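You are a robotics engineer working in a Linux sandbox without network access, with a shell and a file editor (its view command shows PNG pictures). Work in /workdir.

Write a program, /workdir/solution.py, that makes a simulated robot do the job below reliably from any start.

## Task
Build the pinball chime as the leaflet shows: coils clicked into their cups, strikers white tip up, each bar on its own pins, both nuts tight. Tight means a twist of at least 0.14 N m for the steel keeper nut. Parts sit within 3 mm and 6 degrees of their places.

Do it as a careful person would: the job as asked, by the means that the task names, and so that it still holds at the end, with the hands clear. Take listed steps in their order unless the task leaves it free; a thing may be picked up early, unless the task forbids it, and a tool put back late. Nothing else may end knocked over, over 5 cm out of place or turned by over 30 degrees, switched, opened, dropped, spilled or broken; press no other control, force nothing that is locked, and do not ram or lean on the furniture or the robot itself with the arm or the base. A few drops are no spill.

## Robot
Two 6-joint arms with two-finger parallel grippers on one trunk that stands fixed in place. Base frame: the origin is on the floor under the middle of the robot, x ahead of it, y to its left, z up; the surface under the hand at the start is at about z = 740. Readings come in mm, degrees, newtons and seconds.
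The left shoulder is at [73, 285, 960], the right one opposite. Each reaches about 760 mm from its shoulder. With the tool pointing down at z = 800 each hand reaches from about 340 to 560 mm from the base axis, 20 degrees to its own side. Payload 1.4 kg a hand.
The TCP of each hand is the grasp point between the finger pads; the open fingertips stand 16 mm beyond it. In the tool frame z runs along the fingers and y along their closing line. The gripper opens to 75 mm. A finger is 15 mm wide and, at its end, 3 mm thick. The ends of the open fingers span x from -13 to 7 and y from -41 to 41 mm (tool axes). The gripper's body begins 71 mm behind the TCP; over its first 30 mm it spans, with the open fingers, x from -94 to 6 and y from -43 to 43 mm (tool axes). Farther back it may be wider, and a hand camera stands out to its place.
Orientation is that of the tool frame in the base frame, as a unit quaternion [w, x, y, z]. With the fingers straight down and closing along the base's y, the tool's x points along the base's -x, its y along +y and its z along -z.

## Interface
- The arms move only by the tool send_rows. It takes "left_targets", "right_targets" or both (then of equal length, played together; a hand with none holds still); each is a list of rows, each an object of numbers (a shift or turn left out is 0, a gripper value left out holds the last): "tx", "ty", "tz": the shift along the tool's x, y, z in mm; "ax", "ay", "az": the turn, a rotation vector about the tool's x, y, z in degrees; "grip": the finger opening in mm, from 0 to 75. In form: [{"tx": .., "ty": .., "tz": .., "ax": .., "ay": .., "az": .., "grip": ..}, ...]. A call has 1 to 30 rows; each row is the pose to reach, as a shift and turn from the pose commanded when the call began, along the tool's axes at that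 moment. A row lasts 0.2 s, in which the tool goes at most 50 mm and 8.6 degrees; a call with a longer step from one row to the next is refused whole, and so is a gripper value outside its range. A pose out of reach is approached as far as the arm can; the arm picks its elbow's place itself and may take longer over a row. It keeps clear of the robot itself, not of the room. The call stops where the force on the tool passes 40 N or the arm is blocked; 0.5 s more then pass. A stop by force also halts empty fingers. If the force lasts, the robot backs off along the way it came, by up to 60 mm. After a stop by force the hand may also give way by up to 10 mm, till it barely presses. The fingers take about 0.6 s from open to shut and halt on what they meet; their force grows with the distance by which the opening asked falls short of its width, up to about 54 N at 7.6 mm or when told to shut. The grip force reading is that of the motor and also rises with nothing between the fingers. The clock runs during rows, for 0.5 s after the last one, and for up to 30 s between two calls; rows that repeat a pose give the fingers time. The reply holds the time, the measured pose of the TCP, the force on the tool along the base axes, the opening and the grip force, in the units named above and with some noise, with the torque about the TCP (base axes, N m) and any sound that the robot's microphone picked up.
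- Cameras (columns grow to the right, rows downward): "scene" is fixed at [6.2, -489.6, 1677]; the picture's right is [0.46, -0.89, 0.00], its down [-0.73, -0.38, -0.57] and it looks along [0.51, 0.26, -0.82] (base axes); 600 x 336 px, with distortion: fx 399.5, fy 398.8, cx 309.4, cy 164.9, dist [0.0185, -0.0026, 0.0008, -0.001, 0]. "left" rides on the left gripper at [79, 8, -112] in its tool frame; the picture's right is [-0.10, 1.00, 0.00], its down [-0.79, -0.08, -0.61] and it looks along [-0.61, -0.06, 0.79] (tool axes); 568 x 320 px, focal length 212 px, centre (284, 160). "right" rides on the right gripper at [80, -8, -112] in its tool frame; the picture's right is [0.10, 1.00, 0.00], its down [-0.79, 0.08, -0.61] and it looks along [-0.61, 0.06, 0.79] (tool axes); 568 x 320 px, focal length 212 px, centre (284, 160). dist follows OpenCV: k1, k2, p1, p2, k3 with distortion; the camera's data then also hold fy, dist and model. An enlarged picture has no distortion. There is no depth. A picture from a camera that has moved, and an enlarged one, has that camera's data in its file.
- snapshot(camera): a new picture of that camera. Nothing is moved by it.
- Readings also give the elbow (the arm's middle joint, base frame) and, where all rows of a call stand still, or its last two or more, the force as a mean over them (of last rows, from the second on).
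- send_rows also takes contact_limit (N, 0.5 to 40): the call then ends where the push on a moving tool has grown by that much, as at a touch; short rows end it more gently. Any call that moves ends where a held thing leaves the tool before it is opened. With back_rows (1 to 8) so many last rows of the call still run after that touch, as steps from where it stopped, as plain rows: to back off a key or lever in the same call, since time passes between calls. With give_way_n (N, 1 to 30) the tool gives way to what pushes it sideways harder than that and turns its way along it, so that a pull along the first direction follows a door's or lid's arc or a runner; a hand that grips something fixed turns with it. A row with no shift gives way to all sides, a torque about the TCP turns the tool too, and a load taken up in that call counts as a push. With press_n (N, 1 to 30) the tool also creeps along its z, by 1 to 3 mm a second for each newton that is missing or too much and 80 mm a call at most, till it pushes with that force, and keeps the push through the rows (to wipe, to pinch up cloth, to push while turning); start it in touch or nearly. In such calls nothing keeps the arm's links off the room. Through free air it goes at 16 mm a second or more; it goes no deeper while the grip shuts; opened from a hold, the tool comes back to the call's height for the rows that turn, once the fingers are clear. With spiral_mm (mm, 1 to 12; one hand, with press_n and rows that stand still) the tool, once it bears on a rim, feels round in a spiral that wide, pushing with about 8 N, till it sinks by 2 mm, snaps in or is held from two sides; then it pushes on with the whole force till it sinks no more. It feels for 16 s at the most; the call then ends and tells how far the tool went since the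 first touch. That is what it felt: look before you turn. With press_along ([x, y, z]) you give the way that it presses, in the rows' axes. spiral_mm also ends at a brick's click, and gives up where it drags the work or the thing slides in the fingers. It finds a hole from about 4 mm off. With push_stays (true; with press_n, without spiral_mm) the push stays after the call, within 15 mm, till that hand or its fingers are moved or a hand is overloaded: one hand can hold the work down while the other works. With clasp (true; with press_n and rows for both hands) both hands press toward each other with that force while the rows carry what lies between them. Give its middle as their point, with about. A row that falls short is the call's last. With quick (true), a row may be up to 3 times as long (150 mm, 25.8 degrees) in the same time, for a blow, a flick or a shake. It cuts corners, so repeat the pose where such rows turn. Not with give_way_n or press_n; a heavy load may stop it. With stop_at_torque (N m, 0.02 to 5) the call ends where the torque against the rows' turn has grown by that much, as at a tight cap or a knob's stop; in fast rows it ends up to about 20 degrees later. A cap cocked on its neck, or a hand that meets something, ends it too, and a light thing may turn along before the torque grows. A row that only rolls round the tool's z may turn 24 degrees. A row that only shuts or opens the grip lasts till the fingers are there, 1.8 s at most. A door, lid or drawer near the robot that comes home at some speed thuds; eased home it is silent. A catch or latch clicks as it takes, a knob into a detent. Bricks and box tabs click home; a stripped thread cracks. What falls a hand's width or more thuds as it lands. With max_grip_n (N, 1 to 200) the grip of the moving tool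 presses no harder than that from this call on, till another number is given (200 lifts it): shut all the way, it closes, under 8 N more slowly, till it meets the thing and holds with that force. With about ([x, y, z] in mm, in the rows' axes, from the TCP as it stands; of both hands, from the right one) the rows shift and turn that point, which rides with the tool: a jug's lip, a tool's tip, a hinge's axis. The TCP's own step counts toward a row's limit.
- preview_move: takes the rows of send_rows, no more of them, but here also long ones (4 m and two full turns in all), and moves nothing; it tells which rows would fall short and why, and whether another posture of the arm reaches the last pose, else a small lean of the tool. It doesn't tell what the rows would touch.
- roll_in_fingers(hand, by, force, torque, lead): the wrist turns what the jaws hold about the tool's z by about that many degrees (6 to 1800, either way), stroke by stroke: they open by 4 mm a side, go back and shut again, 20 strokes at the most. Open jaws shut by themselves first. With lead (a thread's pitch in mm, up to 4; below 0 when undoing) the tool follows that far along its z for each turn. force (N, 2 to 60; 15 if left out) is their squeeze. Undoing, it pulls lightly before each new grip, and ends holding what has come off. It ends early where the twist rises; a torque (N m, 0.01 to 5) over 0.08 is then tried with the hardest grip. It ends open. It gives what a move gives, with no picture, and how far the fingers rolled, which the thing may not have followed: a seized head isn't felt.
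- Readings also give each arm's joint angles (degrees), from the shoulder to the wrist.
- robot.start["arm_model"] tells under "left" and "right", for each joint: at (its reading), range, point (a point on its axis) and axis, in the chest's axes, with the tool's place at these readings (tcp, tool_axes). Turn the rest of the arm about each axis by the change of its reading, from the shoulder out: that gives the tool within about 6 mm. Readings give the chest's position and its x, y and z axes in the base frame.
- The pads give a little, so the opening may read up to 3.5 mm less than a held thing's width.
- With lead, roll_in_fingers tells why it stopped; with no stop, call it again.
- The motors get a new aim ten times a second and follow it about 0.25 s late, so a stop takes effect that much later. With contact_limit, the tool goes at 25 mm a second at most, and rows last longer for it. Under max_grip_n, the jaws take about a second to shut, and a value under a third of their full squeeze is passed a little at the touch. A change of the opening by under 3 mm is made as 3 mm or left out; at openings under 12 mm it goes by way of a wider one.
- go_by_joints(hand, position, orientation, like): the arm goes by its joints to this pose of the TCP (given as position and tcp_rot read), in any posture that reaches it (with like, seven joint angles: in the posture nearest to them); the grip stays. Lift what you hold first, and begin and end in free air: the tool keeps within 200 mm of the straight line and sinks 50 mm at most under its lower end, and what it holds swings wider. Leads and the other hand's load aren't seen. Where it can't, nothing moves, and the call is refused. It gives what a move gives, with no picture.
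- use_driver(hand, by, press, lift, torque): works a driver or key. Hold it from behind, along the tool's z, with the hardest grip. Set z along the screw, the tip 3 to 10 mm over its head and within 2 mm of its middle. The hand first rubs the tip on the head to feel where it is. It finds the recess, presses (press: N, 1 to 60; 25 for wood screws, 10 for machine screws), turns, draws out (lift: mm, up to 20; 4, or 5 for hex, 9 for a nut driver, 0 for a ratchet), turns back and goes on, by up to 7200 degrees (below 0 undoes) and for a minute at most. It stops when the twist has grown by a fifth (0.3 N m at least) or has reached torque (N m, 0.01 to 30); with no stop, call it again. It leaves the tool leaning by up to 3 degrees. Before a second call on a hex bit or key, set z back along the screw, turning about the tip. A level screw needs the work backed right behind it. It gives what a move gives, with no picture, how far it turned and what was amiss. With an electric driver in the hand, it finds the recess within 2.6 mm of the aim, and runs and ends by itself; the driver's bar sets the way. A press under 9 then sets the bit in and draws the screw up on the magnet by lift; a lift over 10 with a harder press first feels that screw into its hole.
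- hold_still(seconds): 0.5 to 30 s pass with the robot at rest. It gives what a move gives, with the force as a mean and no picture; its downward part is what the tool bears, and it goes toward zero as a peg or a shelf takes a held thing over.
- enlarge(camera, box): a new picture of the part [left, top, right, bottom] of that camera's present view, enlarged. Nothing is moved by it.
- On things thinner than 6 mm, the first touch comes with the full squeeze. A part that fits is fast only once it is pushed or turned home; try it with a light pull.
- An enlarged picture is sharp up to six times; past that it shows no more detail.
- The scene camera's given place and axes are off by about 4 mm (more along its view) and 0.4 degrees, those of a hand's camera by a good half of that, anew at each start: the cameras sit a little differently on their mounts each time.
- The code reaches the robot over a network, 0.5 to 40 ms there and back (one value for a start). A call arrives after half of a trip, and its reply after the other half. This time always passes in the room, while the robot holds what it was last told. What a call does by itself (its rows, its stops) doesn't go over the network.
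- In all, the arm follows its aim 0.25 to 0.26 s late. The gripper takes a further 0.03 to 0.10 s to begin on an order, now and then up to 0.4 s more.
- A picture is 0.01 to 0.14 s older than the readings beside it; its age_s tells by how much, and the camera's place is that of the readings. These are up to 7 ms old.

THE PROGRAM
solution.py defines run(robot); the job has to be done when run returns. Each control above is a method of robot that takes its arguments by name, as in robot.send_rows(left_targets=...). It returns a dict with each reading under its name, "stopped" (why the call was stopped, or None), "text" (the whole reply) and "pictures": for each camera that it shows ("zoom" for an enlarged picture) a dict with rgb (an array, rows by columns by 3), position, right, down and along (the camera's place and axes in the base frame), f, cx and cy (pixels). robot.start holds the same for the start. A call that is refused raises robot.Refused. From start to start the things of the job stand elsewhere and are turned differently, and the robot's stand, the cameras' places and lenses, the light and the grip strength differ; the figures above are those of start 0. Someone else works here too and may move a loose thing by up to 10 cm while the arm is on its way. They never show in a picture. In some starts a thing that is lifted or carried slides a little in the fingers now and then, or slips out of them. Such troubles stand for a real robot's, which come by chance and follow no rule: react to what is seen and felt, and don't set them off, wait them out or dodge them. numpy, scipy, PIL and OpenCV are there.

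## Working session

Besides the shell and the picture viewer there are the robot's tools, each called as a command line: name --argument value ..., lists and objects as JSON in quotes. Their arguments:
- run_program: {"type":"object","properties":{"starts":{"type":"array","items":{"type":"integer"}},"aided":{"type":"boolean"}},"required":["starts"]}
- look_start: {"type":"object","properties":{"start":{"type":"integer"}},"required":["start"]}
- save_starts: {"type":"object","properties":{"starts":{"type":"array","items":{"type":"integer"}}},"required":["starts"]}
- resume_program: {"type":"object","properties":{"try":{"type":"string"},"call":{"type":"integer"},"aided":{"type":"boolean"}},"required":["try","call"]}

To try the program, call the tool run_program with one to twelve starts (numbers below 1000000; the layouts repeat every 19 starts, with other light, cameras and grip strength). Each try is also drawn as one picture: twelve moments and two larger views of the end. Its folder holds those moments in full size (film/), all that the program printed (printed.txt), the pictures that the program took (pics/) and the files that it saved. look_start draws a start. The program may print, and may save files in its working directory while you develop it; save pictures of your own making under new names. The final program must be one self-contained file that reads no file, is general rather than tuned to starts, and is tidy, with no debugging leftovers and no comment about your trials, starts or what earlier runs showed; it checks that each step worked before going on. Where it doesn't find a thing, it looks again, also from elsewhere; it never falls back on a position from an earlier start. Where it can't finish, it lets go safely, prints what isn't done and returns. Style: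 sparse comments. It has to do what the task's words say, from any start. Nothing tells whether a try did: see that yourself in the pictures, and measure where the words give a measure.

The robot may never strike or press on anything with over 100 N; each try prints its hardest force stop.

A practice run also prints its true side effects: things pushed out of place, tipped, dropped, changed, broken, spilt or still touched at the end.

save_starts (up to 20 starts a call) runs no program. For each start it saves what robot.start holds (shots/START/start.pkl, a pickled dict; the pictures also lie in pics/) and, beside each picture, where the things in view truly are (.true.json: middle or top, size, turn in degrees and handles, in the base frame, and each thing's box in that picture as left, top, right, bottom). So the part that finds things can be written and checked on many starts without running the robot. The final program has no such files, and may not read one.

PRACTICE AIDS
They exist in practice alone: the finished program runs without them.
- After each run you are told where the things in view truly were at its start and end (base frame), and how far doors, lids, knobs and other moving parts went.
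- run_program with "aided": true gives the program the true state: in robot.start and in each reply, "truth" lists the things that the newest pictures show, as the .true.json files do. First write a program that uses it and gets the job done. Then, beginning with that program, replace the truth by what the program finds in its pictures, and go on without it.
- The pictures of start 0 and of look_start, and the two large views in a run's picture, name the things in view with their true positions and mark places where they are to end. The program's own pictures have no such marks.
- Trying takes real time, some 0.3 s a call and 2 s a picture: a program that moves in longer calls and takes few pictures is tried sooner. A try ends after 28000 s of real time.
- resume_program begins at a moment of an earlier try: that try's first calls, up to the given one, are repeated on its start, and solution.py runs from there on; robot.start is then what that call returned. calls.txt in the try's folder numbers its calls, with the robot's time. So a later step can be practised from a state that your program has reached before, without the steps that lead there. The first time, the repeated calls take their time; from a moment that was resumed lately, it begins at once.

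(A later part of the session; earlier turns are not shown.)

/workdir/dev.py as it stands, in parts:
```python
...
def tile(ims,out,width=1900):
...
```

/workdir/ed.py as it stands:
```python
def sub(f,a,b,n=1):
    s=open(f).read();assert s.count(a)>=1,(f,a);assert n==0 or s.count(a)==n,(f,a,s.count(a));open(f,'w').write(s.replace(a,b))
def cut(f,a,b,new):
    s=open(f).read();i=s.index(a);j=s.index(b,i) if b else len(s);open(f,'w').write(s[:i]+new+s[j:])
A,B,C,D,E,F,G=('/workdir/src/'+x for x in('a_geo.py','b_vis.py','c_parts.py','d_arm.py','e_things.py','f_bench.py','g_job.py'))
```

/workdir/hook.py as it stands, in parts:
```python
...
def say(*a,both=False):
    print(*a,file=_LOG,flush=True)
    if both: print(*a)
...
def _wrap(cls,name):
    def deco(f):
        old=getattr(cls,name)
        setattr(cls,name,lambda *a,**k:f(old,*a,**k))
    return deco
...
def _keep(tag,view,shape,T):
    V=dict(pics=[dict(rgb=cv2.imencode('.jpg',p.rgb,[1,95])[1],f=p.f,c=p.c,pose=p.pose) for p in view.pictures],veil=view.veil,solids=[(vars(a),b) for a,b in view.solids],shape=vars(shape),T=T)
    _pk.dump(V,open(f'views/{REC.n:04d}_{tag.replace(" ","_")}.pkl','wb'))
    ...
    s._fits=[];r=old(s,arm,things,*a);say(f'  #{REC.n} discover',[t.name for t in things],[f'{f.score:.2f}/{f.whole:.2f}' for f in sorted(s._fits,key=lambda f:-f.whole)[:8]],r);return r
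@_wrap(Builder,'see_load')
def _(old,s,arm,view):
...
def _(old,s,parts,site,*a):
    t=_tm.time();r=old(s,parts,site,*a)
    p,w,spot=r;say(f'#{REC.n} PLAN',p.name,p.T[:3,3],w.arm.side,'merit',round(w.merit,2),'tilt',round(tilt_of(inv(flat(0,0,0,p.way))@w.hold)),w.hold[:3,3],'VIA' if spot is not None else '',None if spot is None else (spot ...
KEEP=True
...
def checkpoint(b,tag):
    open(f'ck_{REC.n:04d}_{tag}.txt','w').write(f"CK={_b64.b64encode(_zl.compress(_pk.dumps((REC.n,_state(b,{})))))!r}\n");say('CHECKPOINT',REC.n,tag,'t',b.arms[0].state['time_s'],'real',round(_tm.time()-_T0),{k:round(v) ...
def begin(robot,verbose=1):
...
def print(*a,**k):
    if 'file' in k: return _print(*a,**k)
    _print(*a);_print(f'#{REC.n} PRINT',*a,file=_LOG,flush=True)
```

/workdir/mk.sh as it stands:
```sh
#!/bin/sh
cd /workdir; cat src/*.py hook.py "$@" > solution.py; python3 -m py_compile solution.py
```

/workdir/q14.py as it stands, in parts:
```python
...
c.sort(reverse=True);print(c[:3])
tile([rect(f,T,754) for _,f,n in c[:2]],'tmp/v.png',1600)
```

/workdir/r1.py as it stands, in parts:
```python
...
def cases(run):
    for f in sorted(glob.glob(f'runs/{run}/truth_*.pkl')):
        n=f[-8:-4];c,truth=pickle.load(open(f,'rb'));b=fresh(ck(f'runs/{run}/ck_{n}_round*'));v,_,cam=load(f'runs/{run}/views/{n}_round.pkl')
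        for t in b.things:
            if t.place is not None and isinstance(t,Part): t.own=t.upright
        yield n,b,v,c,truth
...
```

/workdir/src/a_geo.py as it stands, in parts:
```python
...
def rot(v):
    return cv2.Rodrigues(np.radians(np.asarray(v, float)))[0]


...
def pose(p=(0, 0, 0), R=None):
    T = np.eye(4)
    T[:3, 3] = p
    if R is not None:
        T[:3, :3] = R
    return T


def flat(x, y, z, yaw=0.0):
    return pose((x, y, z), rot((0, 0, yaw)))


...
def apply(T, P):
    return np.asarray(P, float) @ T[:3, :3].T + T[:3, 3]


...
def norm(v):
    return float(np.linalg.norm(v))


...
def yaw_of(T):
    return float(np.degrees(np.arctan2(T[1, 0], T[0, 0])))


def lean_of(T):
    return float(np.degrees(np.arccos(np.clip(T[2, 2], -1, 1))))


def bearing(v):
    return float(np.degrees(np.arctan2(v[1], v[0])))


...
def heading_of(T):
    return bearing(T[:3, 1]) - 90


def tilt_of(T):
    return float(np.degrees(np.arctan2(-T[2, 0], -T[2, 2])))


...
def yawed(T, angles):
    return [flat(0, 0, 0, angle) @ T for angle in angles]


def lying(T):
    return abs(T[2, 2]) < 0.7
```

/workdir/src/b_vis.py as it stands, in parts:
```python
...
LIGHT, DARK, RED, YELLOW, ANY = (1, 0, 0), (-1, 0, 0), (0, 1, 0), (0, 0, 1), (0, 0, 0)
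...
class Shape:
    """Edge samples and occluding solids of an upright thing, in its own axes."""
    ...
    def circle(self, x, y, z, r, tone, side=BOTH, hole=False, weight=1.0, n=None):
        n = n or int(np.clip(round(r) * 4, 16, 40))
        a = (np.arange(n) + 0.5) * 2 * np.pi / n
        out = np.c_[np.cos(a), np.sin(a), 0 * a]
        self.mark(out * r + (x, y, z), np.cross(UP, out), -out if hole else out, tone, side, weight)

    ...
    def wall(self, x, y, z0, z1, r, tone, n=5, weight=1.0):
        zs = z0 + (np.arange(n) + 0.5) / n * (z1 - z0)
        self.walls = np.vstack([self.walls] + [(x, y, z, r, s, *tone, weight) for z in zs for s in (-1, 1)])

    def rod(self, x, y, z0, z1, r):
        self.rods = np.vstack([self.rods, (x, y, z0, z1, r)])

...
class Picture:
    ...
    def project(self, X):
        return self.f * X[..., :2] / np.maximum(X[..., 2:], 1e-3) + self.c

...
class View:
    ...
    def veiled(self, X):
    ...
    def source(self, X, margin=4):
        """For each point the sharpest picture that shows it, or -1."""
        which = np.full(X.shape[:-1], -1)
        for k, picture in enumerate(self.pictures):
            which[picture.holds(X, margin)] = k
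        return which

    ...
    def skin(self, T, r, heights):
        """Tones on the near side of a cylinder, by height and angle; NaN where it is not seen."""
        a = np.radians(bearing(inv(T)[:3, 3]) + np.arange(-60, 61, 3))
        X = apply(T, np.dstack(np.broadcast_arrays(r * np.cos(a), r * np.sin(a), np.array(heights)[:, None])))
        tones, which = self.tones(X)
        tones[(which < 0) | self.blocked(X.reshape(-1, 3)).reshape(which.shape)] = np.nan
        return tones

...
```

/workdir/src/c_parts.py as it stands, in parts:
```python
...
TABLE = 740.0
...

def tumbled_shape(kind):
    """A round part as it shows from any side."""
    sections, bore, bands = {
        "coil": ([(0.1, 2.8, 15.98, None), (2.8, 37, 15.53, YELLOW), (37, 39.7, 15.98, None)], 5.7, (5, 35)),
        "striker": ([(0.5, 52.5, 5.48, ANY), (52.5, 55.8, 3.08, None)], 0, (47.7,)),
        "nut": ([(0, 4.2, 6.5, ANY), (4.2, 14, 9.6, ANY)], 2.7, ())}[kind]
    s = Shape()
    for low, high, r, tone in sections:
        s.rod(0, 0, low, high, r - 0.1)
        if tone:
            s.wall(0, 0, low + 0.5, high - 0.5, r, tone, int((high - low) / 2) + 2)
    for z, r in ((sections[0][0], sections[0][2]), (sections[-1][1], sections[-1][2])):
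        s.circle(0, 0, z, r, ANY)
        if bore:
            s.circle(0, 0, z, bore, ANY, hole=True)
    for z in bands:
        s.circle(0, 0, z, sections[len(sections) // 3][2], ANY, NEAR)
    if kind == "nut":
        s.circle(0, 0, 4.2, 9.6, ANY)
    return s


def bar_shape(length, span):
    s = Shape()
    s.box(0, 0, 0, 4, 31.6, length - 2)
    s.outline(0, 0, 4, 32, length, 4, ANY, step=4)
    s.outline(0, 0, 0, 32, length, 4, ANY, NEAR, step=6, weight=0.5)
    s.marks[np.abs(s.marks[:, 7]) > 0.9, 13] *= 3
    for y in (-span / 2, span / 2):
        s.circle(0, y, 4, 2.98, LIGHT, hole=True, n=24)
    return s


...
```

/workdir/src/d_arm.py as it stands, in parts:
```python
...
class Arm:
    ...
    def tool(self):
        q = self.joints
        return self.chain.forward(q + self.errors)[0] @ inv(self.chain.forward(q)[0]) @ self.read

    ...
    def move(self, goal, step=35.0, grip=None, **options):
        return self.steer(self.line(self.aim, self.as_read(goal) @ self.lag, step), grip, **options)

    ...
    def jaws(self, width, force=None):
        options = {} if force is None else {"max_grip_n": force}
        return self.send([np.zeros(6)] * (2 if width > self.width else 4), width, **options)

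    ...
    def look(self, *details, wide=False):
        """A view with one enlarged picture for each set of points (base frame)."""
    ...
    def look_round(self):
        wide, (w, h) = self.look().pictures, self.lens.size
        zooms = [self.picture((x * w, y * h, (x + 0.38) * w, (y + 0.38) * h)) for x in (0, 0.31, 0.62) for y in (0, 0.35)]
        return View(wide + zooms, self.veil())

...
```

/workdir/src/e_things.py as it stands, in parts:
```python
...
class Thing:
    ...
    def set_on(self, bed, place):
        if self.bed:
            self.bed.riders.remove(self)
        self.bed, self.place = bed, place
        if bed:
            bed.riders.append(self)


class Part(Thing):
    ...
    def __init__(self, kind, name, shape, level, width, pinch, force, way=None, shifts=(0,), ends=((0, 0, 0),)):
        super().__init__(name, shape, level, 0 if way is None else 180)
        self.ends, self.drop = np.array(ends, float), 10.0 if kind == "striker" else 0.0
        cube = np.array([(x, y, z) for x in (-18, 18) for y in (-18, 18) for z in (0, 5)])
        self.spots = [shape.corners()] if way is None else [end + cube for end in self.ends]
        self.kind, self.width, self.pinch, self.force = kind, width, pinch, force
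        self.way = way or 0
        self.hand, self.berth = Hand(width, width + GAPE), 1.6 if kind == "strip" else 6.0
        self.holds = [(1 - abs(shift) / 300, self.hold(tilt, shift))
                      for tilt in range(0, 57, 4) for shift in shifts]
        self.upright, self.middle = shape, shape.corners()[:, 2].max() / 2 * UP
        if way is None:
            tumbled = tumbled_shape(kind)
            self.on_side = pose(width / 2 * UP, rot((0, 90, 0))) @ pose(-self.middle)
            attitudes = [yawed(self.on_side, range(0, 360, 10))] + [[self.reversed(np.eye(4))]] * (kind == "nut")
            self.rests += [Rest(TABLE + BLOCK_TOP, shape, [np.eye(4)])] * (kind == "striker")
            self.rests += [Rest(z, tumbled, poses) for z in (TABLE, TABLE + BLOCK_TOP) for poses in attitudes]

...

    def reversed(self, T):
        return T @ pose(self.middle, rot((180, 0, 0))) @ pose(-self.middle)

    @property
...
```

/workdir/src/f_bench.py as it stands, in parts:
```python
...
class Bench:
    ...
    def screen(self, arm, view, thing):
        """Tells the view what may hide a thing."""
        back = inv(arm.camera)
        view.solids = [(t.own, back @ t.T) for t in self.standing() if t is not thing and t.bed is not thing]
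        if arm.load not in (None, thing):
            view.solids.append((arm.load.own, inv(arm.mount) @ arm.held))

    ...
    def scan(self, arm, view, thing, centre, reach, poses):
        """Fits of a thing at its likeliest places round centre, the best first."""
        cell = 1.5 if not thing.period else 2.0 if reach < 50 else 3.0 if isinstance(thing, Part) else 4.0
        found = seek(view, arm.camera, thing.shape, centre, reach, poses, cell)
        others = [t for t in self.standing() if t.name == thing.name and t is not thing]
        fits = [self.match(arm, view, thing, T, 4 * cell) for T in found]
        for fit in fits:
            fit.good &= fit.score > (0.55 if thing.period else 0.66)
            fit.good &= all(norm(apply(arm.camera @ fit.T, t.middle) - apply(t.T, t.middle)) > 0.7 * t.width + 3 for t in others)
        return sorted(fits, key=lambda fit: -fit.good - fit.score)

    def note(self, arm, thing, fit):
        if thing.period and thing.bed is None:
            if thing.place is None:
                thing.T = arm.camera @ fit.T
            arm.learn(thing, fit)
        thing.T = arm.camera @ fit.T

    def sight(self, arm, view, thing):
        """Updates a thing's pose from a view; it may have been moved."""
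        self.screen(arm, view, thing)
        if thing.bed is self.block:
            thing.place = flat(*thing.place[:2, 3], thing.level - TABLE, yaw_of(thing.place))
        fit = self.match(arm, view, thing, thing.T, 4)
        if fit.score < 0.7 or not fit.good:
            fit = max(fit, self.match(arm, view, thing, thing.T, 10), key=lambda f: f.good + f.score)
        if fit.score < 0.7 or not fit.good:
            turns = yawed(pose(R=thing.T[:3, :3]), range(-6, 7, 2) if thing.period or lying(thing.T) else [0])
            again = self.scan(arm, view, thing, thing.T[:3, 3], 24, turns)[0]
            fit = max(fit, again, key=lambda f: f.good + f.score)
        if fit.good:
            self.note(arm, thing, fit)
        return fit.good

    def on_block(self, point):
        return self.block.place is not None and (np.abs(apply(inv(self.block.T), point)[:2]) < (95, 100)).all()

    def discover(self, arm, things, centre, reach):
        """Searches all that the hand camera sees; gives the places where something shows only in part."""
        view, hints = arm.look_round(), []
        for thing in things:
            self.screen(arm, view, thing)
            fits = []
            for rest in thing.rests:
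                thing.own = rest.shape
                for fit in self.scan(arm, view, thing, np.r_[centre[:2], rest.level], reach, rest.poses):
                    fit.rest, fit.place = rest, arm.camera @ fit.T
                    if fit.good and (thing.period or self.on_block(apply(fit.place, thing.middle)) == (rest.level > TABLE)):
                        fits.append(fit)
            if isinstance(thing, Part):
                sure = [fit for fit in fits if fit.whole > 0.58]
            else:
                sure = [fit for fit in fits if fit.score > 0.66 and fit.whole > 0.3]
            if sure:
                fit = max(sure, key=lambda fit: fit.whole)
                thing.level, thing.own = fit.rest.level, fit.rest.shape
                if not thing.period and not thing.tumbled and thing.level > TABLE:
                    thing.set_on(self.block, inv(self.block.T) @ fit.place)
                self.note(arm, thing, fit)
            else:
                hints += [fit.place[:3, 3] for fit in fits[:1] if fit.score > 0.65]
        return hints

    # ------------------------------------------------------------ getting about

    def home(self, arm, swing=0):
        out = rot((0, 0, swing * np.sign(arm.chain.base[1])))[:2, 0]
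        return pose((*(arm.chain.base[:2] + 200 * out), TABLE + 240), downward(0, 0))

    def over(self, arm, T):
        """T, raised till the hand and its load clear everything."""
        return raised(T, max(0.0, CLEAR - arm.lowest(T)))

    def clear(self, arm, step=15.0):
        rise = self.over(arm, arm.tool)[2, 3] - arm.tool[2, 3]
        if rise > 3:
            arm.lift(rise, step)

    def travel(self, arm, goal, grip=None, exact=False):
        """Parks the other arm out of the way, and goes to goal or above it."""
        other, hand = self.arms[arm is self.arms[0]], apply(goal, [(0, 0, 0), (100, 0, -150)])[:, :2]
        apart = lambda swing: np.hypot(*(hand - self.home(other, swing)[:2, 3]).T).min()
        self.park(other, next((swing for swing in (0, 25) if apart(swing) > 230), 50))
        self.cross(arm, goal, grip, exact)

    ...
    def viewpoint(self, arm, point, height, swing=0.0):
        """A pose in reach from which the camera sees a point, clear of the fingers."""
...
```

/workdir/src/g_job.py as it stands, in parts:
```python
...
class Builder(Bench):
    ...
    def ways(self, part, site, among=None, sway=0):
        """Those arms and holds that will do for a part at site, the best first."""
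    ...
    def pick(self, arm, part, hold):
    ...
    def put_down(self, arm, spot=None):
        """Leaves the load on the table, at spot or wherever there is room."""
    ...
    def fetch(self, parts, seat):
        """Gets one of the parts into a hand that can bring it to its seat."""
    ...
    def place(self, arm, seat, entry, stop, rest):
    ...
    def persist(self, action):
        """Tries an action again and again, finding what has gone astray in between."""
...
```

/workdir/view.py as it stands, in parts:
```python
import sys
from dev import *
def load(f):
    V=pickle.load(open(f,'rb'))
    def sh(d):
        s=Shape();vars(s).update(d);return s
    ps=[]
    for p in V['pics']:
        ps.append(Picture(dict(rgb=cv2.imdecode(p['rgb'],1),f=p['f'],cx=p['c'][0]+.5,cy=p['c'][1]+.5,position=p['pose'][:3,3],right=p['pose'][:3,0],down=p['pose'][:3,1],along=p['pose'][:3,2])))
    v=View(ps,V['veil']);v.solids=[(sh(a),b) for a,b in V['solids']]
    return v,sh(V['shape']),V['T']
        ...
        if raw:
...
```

```bash
cd /workdir && cat > r2.py <<'E'
from r1 import *
ims=[];cache={}
for f in sorted(glob.glob('tmp/r1_*.pkl')):
  for run,n,kind,t,g,X in pickle.load(open(f,'rb')):
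    if not(kind=='nut' and (t['tilt']>20 or not g) or kind=='striker' and not g or kind=='coil' and 20<t['tilt']<85): continue
    if (run,n) not in cache: cache={(run,n):load(f'runs/{run}/views/{n}_round.pkl')[0]}
    v=cache[run,n];k=v.source(X[None],8)[0]
    if k<0 or v.veiled(X[None])[0]: continue
    p=v.pictures[k];r=(22 if kind=='nut' else 38)*p.f/X[2]
    M=cv2.resize(cv2.getRectSubPix(np.ascontiguousarray(p.rgb),(int(2*r),)*2,tuple(map(float,p.project(X)))),(156,156),interpolation=cv2.INTER_CUBIC)
    cv2.putText(M,f"{run[-3:]} {n[1:]} t{t['tilt']} {'ok' if g else 'MISS'}",(2,12),0,.42,(255,255,0),1);cv2.putText(M,f"{p.f/X[2]:.1f}px/mm",(2,150),0,.42,(255,255,0),1);ims.append(M)
tile(ims,'tmp/v.png',1450)
E
python3 r2.py; grep -A9 "#130 \|#134 r sees parts" runs/032_start124/log.txt | cut -c1-330 | tail -9
```

```text
  #134 r sees nut 0.91 n=82 d=[ 0.02  0.01  0.14 -0.01  0.01  0.  ] at [ 402.1  -204.15  759.09   -0.06   -0.04  -82.27]
  #138 r sees parts block 0.87 n=541 d=[-0.25 -1.55 -4.88 -0.53 -0.12 -0.08] at [ 471.03 -229.48  735.28   -0.27    0.03  -82.37]
  #138 r sees nut 0.89 n=82 d=[0.01 0.02 0.16 0.01 0.02 0.  ] at [ 402.02 -203.49  756.59   -0.25    0.04  -82.37]
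   #139 t=143.9 send_rows r 9r [ 1.1  3.  15.5 -0.   1.5 -0.5]  p=[401.3, -205.0, 802.3] F=[-0.9, -0.4, 1.4] M=[-0.02, 0.07, 0.05] w=35.0 gf=0.0 q=[15.9, 31.0, 0.0, 106.5, 34.9, 90.7, -0.1] stopped in row 4 (right hand): the force on the tool passed its limit at 40 N (the readings are from after the stop); the commanded pose is 
   #141 wait
  #143 r sees parts block 0.87 n=502 d=[ 0.7   1.68  7.8   0.65  0.08 -0.13] at [ 471.77 -230.02  741.94    0.15   -0.23  -82.49]
  #143 r sees nut 0.89 n=82 d=[ 0.02 -0.01  0.17  0.    0.02  0.  ] at [ 402.65 -203.97  762.79    0.17   -0.21  -82.49]
  #144 TRUTH chime coil [ 419. -158.  781.] -82.0 0
  #148 r sees parts block 0.84 n=460 d=[ 0.64 -0.33 -0.08 -0.08 -0.05 -0.13] at [ 471.17 -230.51  741.25   -0.01   -0.13  -82.59]
```

View /workdir/tmp/v.png

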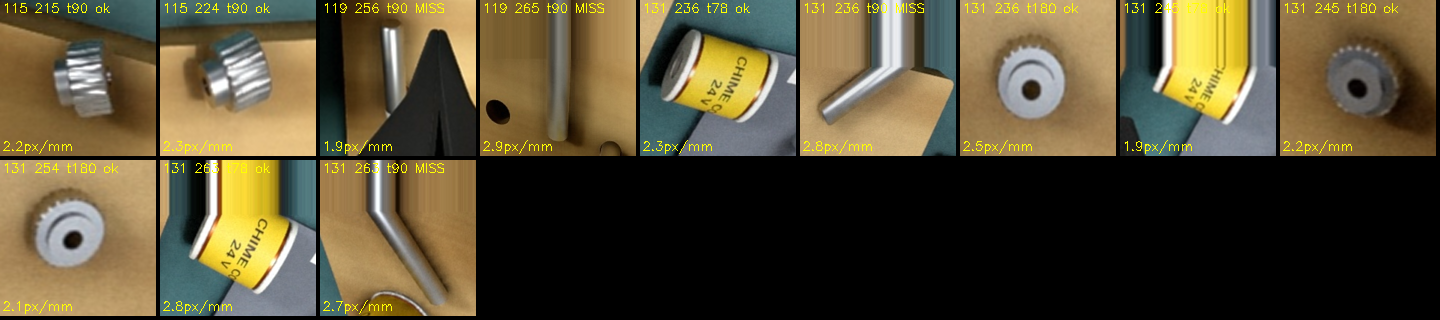

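```bash
cd /workdir && python3 - <<'X'
from ed import *
cut(C,"def tumbled_shape(kind):","def bar_shape(",'''def tumbled_shape(kind):
    """A round part as it shows from any side."""
    sections, circles = {
        "coil": ([(0, 39.8, 15.53, YELLOW)],
                 [(0.1, 15.98), (0.1, 5.7), (5, 15.53), (35, 15.53), (39.7, 15.98), (39.7, 5.7)]),
        "striker": ([(0, 53, 5.48, ANY)], [(0.1, 5.3), (47.7, 5.48), (55.8, 3.08)]),
        "nut": ([(0, 4.2, 6.5, ANY), (4.2, 14, 9.9, ANY)], [(0, 6.4), (0, 2.7), (4.2, 9.3), (14, 9.2), (14, 2.7)])}[kind]
    s = Shape()
    for low, high, r, tone in sections:
        inset = min(0.15 * (high - low), 0.4 * r)
        s.rod(0, 0, low, high, 0.97 * r)
        s.wall(0, 0, low + inset, high - inset, r, tone, int((high - low) / 2) + 1)
    for z, r in circles:
        s.circle(0, 0, z, r, ANY)
    return s


''')
cut(F,"    def discover(self","    # ------------------------------------------------------------ getting about",'''    def candidates(self, arm, view, thing, centre, reach):
        """Good fits of a lost thing, in all the ways that it may have come to rest; the most complete first."""
        self.screen(arm, view, thing)
        fits = []
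        for rest in thing.rests:
            thing.own = rest.shape
            for fit in self.scan(arm, view, thing, np.r_[centre[:2], rest.level], reach, rest.poses):
                fit.rest, fit.place = rest, arm.camera @ fit.T
                if fit.good and (thing.period or self.on_block(apply(fit.place, thing.middle)) == (rest.level > TABLE)):
                    fits.append(fit)
        return sorted(fits, key=lambda fit: -fit.whole - fit.score)

    def discover(self, arm, things, centre, reach):
        """Searches all that the hand camera sees; gives the places where something shows only in part."""
        view, hints = arm.look_round(), []
        for thing in things:
            fits = self.candidates(arm, view, thing, centre, reach)
            if not thing.period:
                for fit in [fit for fit in fits if fit.whole > 0.4 and norm(fit.place[:2, 3] - fits[0].place[:2, 3]) > 25][:1]:
                    fits[1] = fit
                any(self.examine(arm, thing, apply(fit.place, thing.middle)) for fit in fits[:2] if fit.whole > 0.4)
                continue
            least = (0.58, 0.58) if isinstance(thing, Part) else (0.66, 0.3)
            sure = next((fit for fit in fits if fit.score > least[0] and fit.whole > least[1]), None)
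            if sure:
                thing.level = sure.rest.level
                self.note(arm, thing, sure)
            else:
                hints += [fit.place[:3, 3] for fit in fits if fit.score > 0.65][:1]
        return hints

    def examine(self, arm, part, point):
        """Looks closely at what may be a lost round part, to tell how it lies."""
        with suppress(Failed):
            self.travel(arm, self.viewpoint(arm, point, 120), 75)
        view = arm.look(point + 34 * np.vstack([np.eye(3), -np.eye(3)]))
        fit = next((fit for fit in self.candidates(arm, view, part, point, 18) if fit.score > 0.62 and fit.whole > 0.5), None)
        if fit is None:
            return False
        part.level, part.own = fit.rest.level, fit.rest.shape
        if part.kind == "striker":
            foot, tip = (np.nanpercentile(np.r_[view.skin(fit.T, 5.4, z)[..., 0].ravel(), 0], 30) for z in ((3, 4, 5, 6), (49, 50, 51, 52)))
            if foot > tip > 0:
                fit.T = part.overturn(fit.T)
        if not part.tumbled and part.level > TABLE:
            part.set_on(self.block, np.eye(4))
        self.note(arm, part, fit)
        return True

''')
sub(F,"            fit.good &= fit.score > (0.55 if thing.period else 0.66)\n","")
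sub(F,"            fit = max(fit, again, key=lambda f: f.good + f.score)\n","            if again.score > (0.55 if thing.period else 0.66):\n                fit = max(fit, again, key=lambda f: f.good + f.score)\n")
sub(E,'''    def reversed(self, T):
        return T @ pose(self.middle, rot((180, 0, 0))) @ pose(-self.middle)
''','''    def overturn(self, T):
        """Takes the part to be the other way up than a pose has it; gives the right pose."""
        self.own = self.rests[-1].shape
        return T @ self.flip
''')
sub(E,'''            attitudes = [yawed(self.on_side, range(0, 360, 10))] + [[self.reversed(np.eye(4))]] * (kind == "nut")
''','''            self.flip = pose(self.middle, rot((180, 0, 0))) @ pose(-self.middle)
            attitudes = [yawed(self.on_side, range(0, 360, 10))] + [[self.flip]] * (kind == "nut")
''')
sub('hook.py',"@_wrap(Builder,'see_load')",'''@_wrap(Bench,'candidates')
def _(old,s,arm,view,thing,centre,reach):
    r=old(s,arm,view,thing,centre,reach)
    if not thing.period:
        say(f'  #{REC.n} CANDS',thing.name,reach,[f'{f.score:.2f}/{f.whole:.2f} l{lean_of(f.place):.0f} {apply(f.place,thing.middle).round()}' for f in r[:4]], 'truth',[(t['centre'],t['tilt']) for t in REC.truth if t['name'].endswith(thing.kind) and norm((t['centre']-centre)[:2])<reach+25 and reach<50])
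        if reach<50 and r: _keep('close',view,r[0].rest.shape,r[0].T)
    return r
@_wrap(Builder,'put_down')
def _(old,s,arm,*a):
    r=old(s,arm,*a);say(f'  #{REC.n} PUT tilt {tilt_of(arm.tool):.0f} heading {heading_of(arm.tool):.0f}');return r
@_wrap(Builder,'see_load')''')
sub('hook.py',"(spot[:3,3],round(yaw_of(spot)))","(spot[:3,3],round(lean_of(spot)),round(bearing(spot[:3,2]) if lying(spot) else yaw_of(spot)))")
X
cat > e16.py <<'E'
def run(robot):
    b=begin(robot)
    rng=np.random.default_rng(int(abs(b.frame.T[0,3])*1000))
    def drop(p):
        w=b.ways(p,p.T)[0];arm=w.arm
        b.pick(arm,p,w.hold);b.clear(arm)
        T=arm.tool.copy();T[:3,3]+=np.r_[rng.normal(0,15,2),0]+((-50,60,0) if rng.random()<.3 else (0,0,0))
        T=T@pose(R=rot((rng.normal(0,10),rng.choice([-1,1])*rng.uniform(25,45)*(1 if tilt_of(T)<25 else 0)+(rng.uniform(25,45) if tilt_of(T)>=25 else 0),0)))
        arm.move(b.over(arm,T));arm.load=None;p.last_seen=arm.tool[:3,3];arm.jaws(p.width+20);say('DROPPED',p.name);checkpoint(b,'drop')
    steps=list(b.steps())
    for p,k in ((b.coils[1],2),(b.strikers[1],5),(b.nuts[0],10)):
        try:
            drop(p);name,parts,seat,*h=steps[k]
            if k<10:
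                b.persist(lambda:b.place(b.fetch([p],seat),seat,*h));b.fitted.append(p)
            else:
                arm=b.persist(lambda:b.fetch([p],seat));b.put_down(arm)
            say('RECOVERED',p.name,[(t['centre'],t['tilt']) for t in REC.truth if t['name'].endswith(p.kind) and norm((t['centre']-p.T[:3,3])[:2])<25],both=True)
        except Exception as e:
            say(_tb.format_exc());print(p.name,'FAILED',e)
            for arm in b.arms:
                if arm.load: arm.load=None;arm.jaws(70)
            b.things.remove(p);b.things.append(p);p.set_on(None,flat(0,900,TABLE))
E
./mk.sh e16.py
```

```text
(no output)
```

run_program --starts '[115,119,124,130]' --aided true

```text
start 115: the program ran to its end; ended at 482 s after 424 calls; force stops 0; side effects: none; picture: runs/033_start115/film.png
truly, at the start (base frame, mm): chime frame middle [466.0, 74.0, 784.0], turned -78.0 degrees; chime striker middle [549.0, -115.0, 773.0], turned -76.0 degrees; long chime bar middle [436.0, 284.0, 756.0], turned -97.0 degrees; chime striker middle [564.0, -175.0, 773.0], turned -76.0 degrees; medium chime bar middle [453.0, 415.0, 756.0], turned -97.0 degrees; chime striker middle [579.0, -235.0, 773.0], turned -76.0 degrees; short chime bar middle [444.0, 349.0, 756.0], turned -97.0 degrees; red keeper strip middle [297.0, 202.0, 756.0], turned -78.0 degrees; chime coil middle [614.0, -96.0, 781.0], turned -76.0 degrees; chime coil middle [630.0, -158.0, 781.0], turned -76.0 degrees; chime coil middle [645.0, -221.0, 781.0], turned -76.0 degrees; steel keeper nut middle [492.0, -157.0, 768.0], turned -76.0 degrees; steel keeper nut middle [509.0, -225.0, 768.0], turned -76.0 degrees; keeper rest middle [297.0, 202.0, 747.0], turned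 12.0 degrees; chime parts block middle [564.0, -175.0, 750.0], turned -76.0 degrees; chime bar rest middle [444.0, 349.0, 747.0], turned -97.0 degrees
truly, at the end (base frame, mm): chime frame middle [466.0, 74.0, 784.0], turned -78.0 degrees; chime striker middle [549.0, -115.0, 773.0], turned -76.0 degrees; long chime bar middle [436.0, 284.0, 756.0], turned -97.0 degrees; chime striker middle [482.0, 20.0, 774.0], turned -95.0 degrees; medium chime bar middle [453.0, 415.0, 756.0], turned -97.0 degrees; chime striker middle [579.0, -235.0, 773.0], turned -76.0 degrees; short chime bar middle [444.0, 349.0, 756.0], turned -97.0 degrees; red keeper strip middle [297.0, 202.0, 756.0], turned -78.0 degrees; chime coil middle [614.0, -96.0, 781.0], turned -76.0 degrees; chime coil middle [481.0, 20.0, 766.0], turned -84.0 degrees; chime coil middle [645.0, -221.0, 781.0], turned -76.0 degrees; steel keeper nut middle [352.0, 0.0, 747.0], turned -75.0 degrees; steel keeper nut middle [509.0, -225.0, 768.0], turned -76.0 degrees; keeper rest middle [297.0, 202.0, 747.0], turned 12.0 degrees; chime parts block middle [564.0, -175.0, 750.0], turned -76.0 degrees; chime bar rest middle [444.0, 349.0, 747.0], turned -97.0 degrees
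RECOVERED coil [([481.0, 20.0, 766.0], 0)]
RECOVERED striker [([482.0, 20.0, 774.0], 0)]
RECOVERED nut [([352.0, 0.0, 747.0], 0)]

start 119: the program ran to its end; ended at 443 s after 380 calls; force stops 0; side effects: none; picture: runs/033_start119/film.png
truly, at the start (base frame, mm): chime frame middle [487.0, 80.0, 784.0], turned -95.0 degrees; chime striker middle [524.0, -99.0, 773.0], turned -78.0 degrees; long chime bar middle [497.0, 362.0, 756.0], turned -55.0 degrees; chime striker middle [536.0, -160.0, 773.0], turned -78.0 degrees; medium chime bar middle [420.0, 470.0, 756.0], turned -55.0 degrees; chime striker middle [549.0, -220.0, 773.0], turned -78.0 degrees; short chime bar middle [459.0, 416.0, 756.0], turned -55.0 degrees; red keeper strip middle [333.0, 240.0, 756.0], turned -84.0 degrees; chime coil middle [590.0, -83.0, 781.0], turned -78.0 degrees; chime coil middle [603.0, -146.0, 781.0], turned -78.0 degrees; chime coil middle [616.0, -209.0, 781.0], turned -78.0 degrees; steel keeper nut middle [466.0, -138.0, 768.0], turned -78.0 degrees; steel keeper nut middle [480.0, -207.0, 768.0], turned -78.0 degrees; chime parts block middle [536.0, -160.0, 750.0], turned -78.0 degrees; keeper rest middle [333.0, 240.0, 747.0], turned 6.0 degrees; chime bar rest middle [459.0, 416.0, 747.0], turned -55.0 degrees
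truly, at the end (base frame, mm): chime frame middle [487.0, 80.0, 784.0], turned -95.0 degrees; chime striker middle [524.0, -99.0, 773.0], turned -78.0 degrees; long chime bar middle [497.0, 362.0, 756.0], turned -55.0 degrees; chime striker middle [513.0, -183.0, 767.0], turned -76.0 degrees; medium chime bar middle [420.0, 470.0, 756.0], turned -55.0 degrees; chime striker middle [549.0, -220.0, 773.0], turned -78.0 degrees; short chime bar middle [459.0, 416.0, 756.0], turned -55.0 degrees; red keeper strip middle [333.0, 240.0, 756.0], turned -84.0 degrees; chime coil middle [590.0, -83.0, 781.0], turned -78.0 degrees; chime coil middle [487.0, 23.0, 766.0], turned -91.0 degrees; chime coil middle [616.0, -209.0, 781.0], turned -78.0 degrees; steel keeper nut middle [366.0, 1.0, 747.0], turned 88.0 degrees; steel keeper nut middle [480.0, -207.0, 768.0], turned -78.0 degrees; chime parts block middle [536.0, -160.0, 750.0], turned -78.0 degrees; keeper rest middle [333.0, 240.0, 747.0], turned 6.0 degrees; chime bar rest middle [459.0, 416.0, 747.0], turned -55.0 degrees
RECOVERED coil [([487.0, 23.0, 766.0], 0)]
striker FAILED no hand can take the striker to its place
RECOVERED nut [([366.0, 1.0, 747.0], 0)]

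start 124: the program ran to its end; ended at 546 s after 518 calls; force stops 0; side effects: ch nut0 on the floor; picture: runs/033_start124/film.png
truly, at the start (base frame, mm): chime frame middle [421.0, 25.0, 784.0], turned -75.0 degrees; chime striker middle [468.0, -168.0, 773.0], turned -82.0 degrees; long chime bar middle [432.0, 282.0, 756.0], turned -96.0 degrees; chime striker middle [477.0, -230.0, 773.0], turned -82.0 degrees; medium chime bar middle [445.0, 414.0, 756.0], turned -96.0 degrees; chime striker middle [485.0, -291.0, 773.0], turned -82.0 degrees; short chime bar middle [439.0, 348.0, 756.0], turned -96.0 degrees; red keeper strip middle [262.0, 167.0, 756.0], turned -78.0 degrees; chime coil middle [535.0, -157.0, 781.0], turned -82.0 degrees; chime coil middle [544.0, -220.0, 781.0], turned -82.0 degrees; chime coil middle [553.0, -284.0, 781.0], turned -82.0 degrees; steel keeper nut middle [407.0, -204.0, 768.0], turned -82.0 degrees; steel keeper nut middle [417.0, -273.0, 768.0], turned -82.0 degrees; chime bar rest middle [439.0, 348.0, 747.0], turned -96.0 degrees; keeper rest middle [262.0, 167.0, 747.0], turned 12.0 degrees; chime parts block middle [477.0, -230.0, 750.0], turned -82.0 degrees
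truly, at the end (base frame, mm): chime frame middle [420.0, 25.0, 784.0], turned -75.0 degrees; chime striker middle [468.0, -168.0, 773.0], turned -82.0 degrees; long chime bar middle [432.0, 282.0, 756.0], turned -96.0 degrees; chime striker middle [325.0, -2.0, 746.0], turned -44.0 degrees; medium chime bar middle [445.0, 414.0, 756.0], turned -96.0 degrees; chime striker middle [485.0, -291.0, 773.0], turned -82.0 degrees; short chime bar middle [439.0, 348.0, 756.0], turned -96.0 degrees; red keeper strip middle [262.0, 167.0, 756.0], turned -78.0 degrees; chime coil middle [535.0, -157.0, 781.0], turned -82.0 degrees; chime coil middle [439.0, -28.0, 766.0], turned -66.0 degrees; chime coil middle [553.0, -284.0, 781.0], turned -82.0 degrees; steel keeper nut middle [312.0, -518.0, 10.0], turned -62.0 degrees; steel keeper nut middle [417.0, -273.0, 768.0], turned -82.0 degrees; chime parts block middle [477.0, -230.0, 750.0], turned -82.0 degrees; keeper rest middle [262.0, 167.0, 747.0], turned 12.0 degrees; chime bar rest middle [439.0, 348.0, 747.0], turned -96.0 degrees
RECOVERED coil [([439.0, -28.0, 766.0], 0)]
Trying again: the striker did not get down to the table.
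Trying again: the striker did not get down to the table.
Trying again: the striker did not get down to the table.
Trying again: the striker did not get down to the table.
Trying again: the striker did not get down to the table.
Trying again: the striker did not get down to the table.
Trying again: the striker did not get down to the table.
striker FAILED the striker did not get down to the table
nut FAILED the nut was not found

start 130: the program ran to its end; ended at 732 s after 620 calls; force stops 0; side effects: none; picture: runs/033_start130/film.png
truly, at the start (base frame, mm): chime frame middle [466.0, 66.0, 784.0], turned -82.0 degrees; chime striker middle [567.0, -137.0, 773.0], turned -95.0 degrees; long chime bar middle [414.0, 320.0, 756.0], turned -64.0 degrees; chime striker middle [561.0, -198.0, 773.0], turned -95.0 degrees; medium chime bar middle [356.0, 439.0, 756.0], turned -64.0 degrees; chime striker middle [556.0, -260.0, 773.0], turned -95.0 degrees; short chime bar middle [385.0, 379.0, 756.0], turned -64.0 degrees; red keeper strip middle [297.0, 202.0, 756.0], turned -78.0 degrees; chime coil middle [634.0, -141.0, 781.0], turned -95.0 degrees; chime coil middle [629.0, -204.0, 781.0], turned -95.0 degrees; chime coil middle [623.0, -268.0, 781.0], turned -95.0 degrees; steel keeper nut middle [499.0, -158.0, 768.0], turned -95.0 degrees; steel keeper nut middle [493.0, -228.0, 768.0], turned -95.0 degrees; keeper rest middle [297.0, 202.0, 747.0], turned 12.0 degrees; chime bar rest middle [385.0, 379.0, 747.0], turned -64.0 degrees
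truly, at the end (base frame, mm): chime frame middle [466.0, 66.0, 784.0], turned -82.0 degrees; chime striker middle [567.0, -137.0, 773.0], turned -95.0 degrees; long chime bar middle [414.0, 320.0, 756.0], turned -64.0 degrees; chime striker middle [525.0, -225.0, 767.0], turned -59.0 degrees; medium chime bar middle [356.0, 439.0, 756.0], turned -64.0 degrees; chime striker middle [556.0, -260.0, 773.0], turned -95.0 degrees; short chime bar middle [385.0, 379.0, 756.0], turned -64.0 degrees; chime coil middle [634.0, -141.0, 781.0], turned -95.0 degrees; chime coil middle [478.0, 12.0, 766.0], turned -11.0 degrees; chime coil middle [623.0, -268.0, 781.0], turned -95.0 degrees; steel keeper nut middle [433.0, -187.0, 749.0], turned 174.0 degrees; steel keeper nut middle [492.0, -227.0, 768.0], turned -95.0 degrees; chime parts block middle [561.0, -198.0, 750.0], turned -95.0 degrees; chime bar rest middle [385.0, 379.0, 747.0], turned -64.0 degrees
Trying again: the coil was lost from sight.
Trying again: the coil was lost from sight.
Trying again: the coil was lost from sight.
RECOVERED coil [([478.0, 12.0, 766.0], 0)]
striker FAILED no hand can take the striker to its place
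nut FAILED the nut was not found
```

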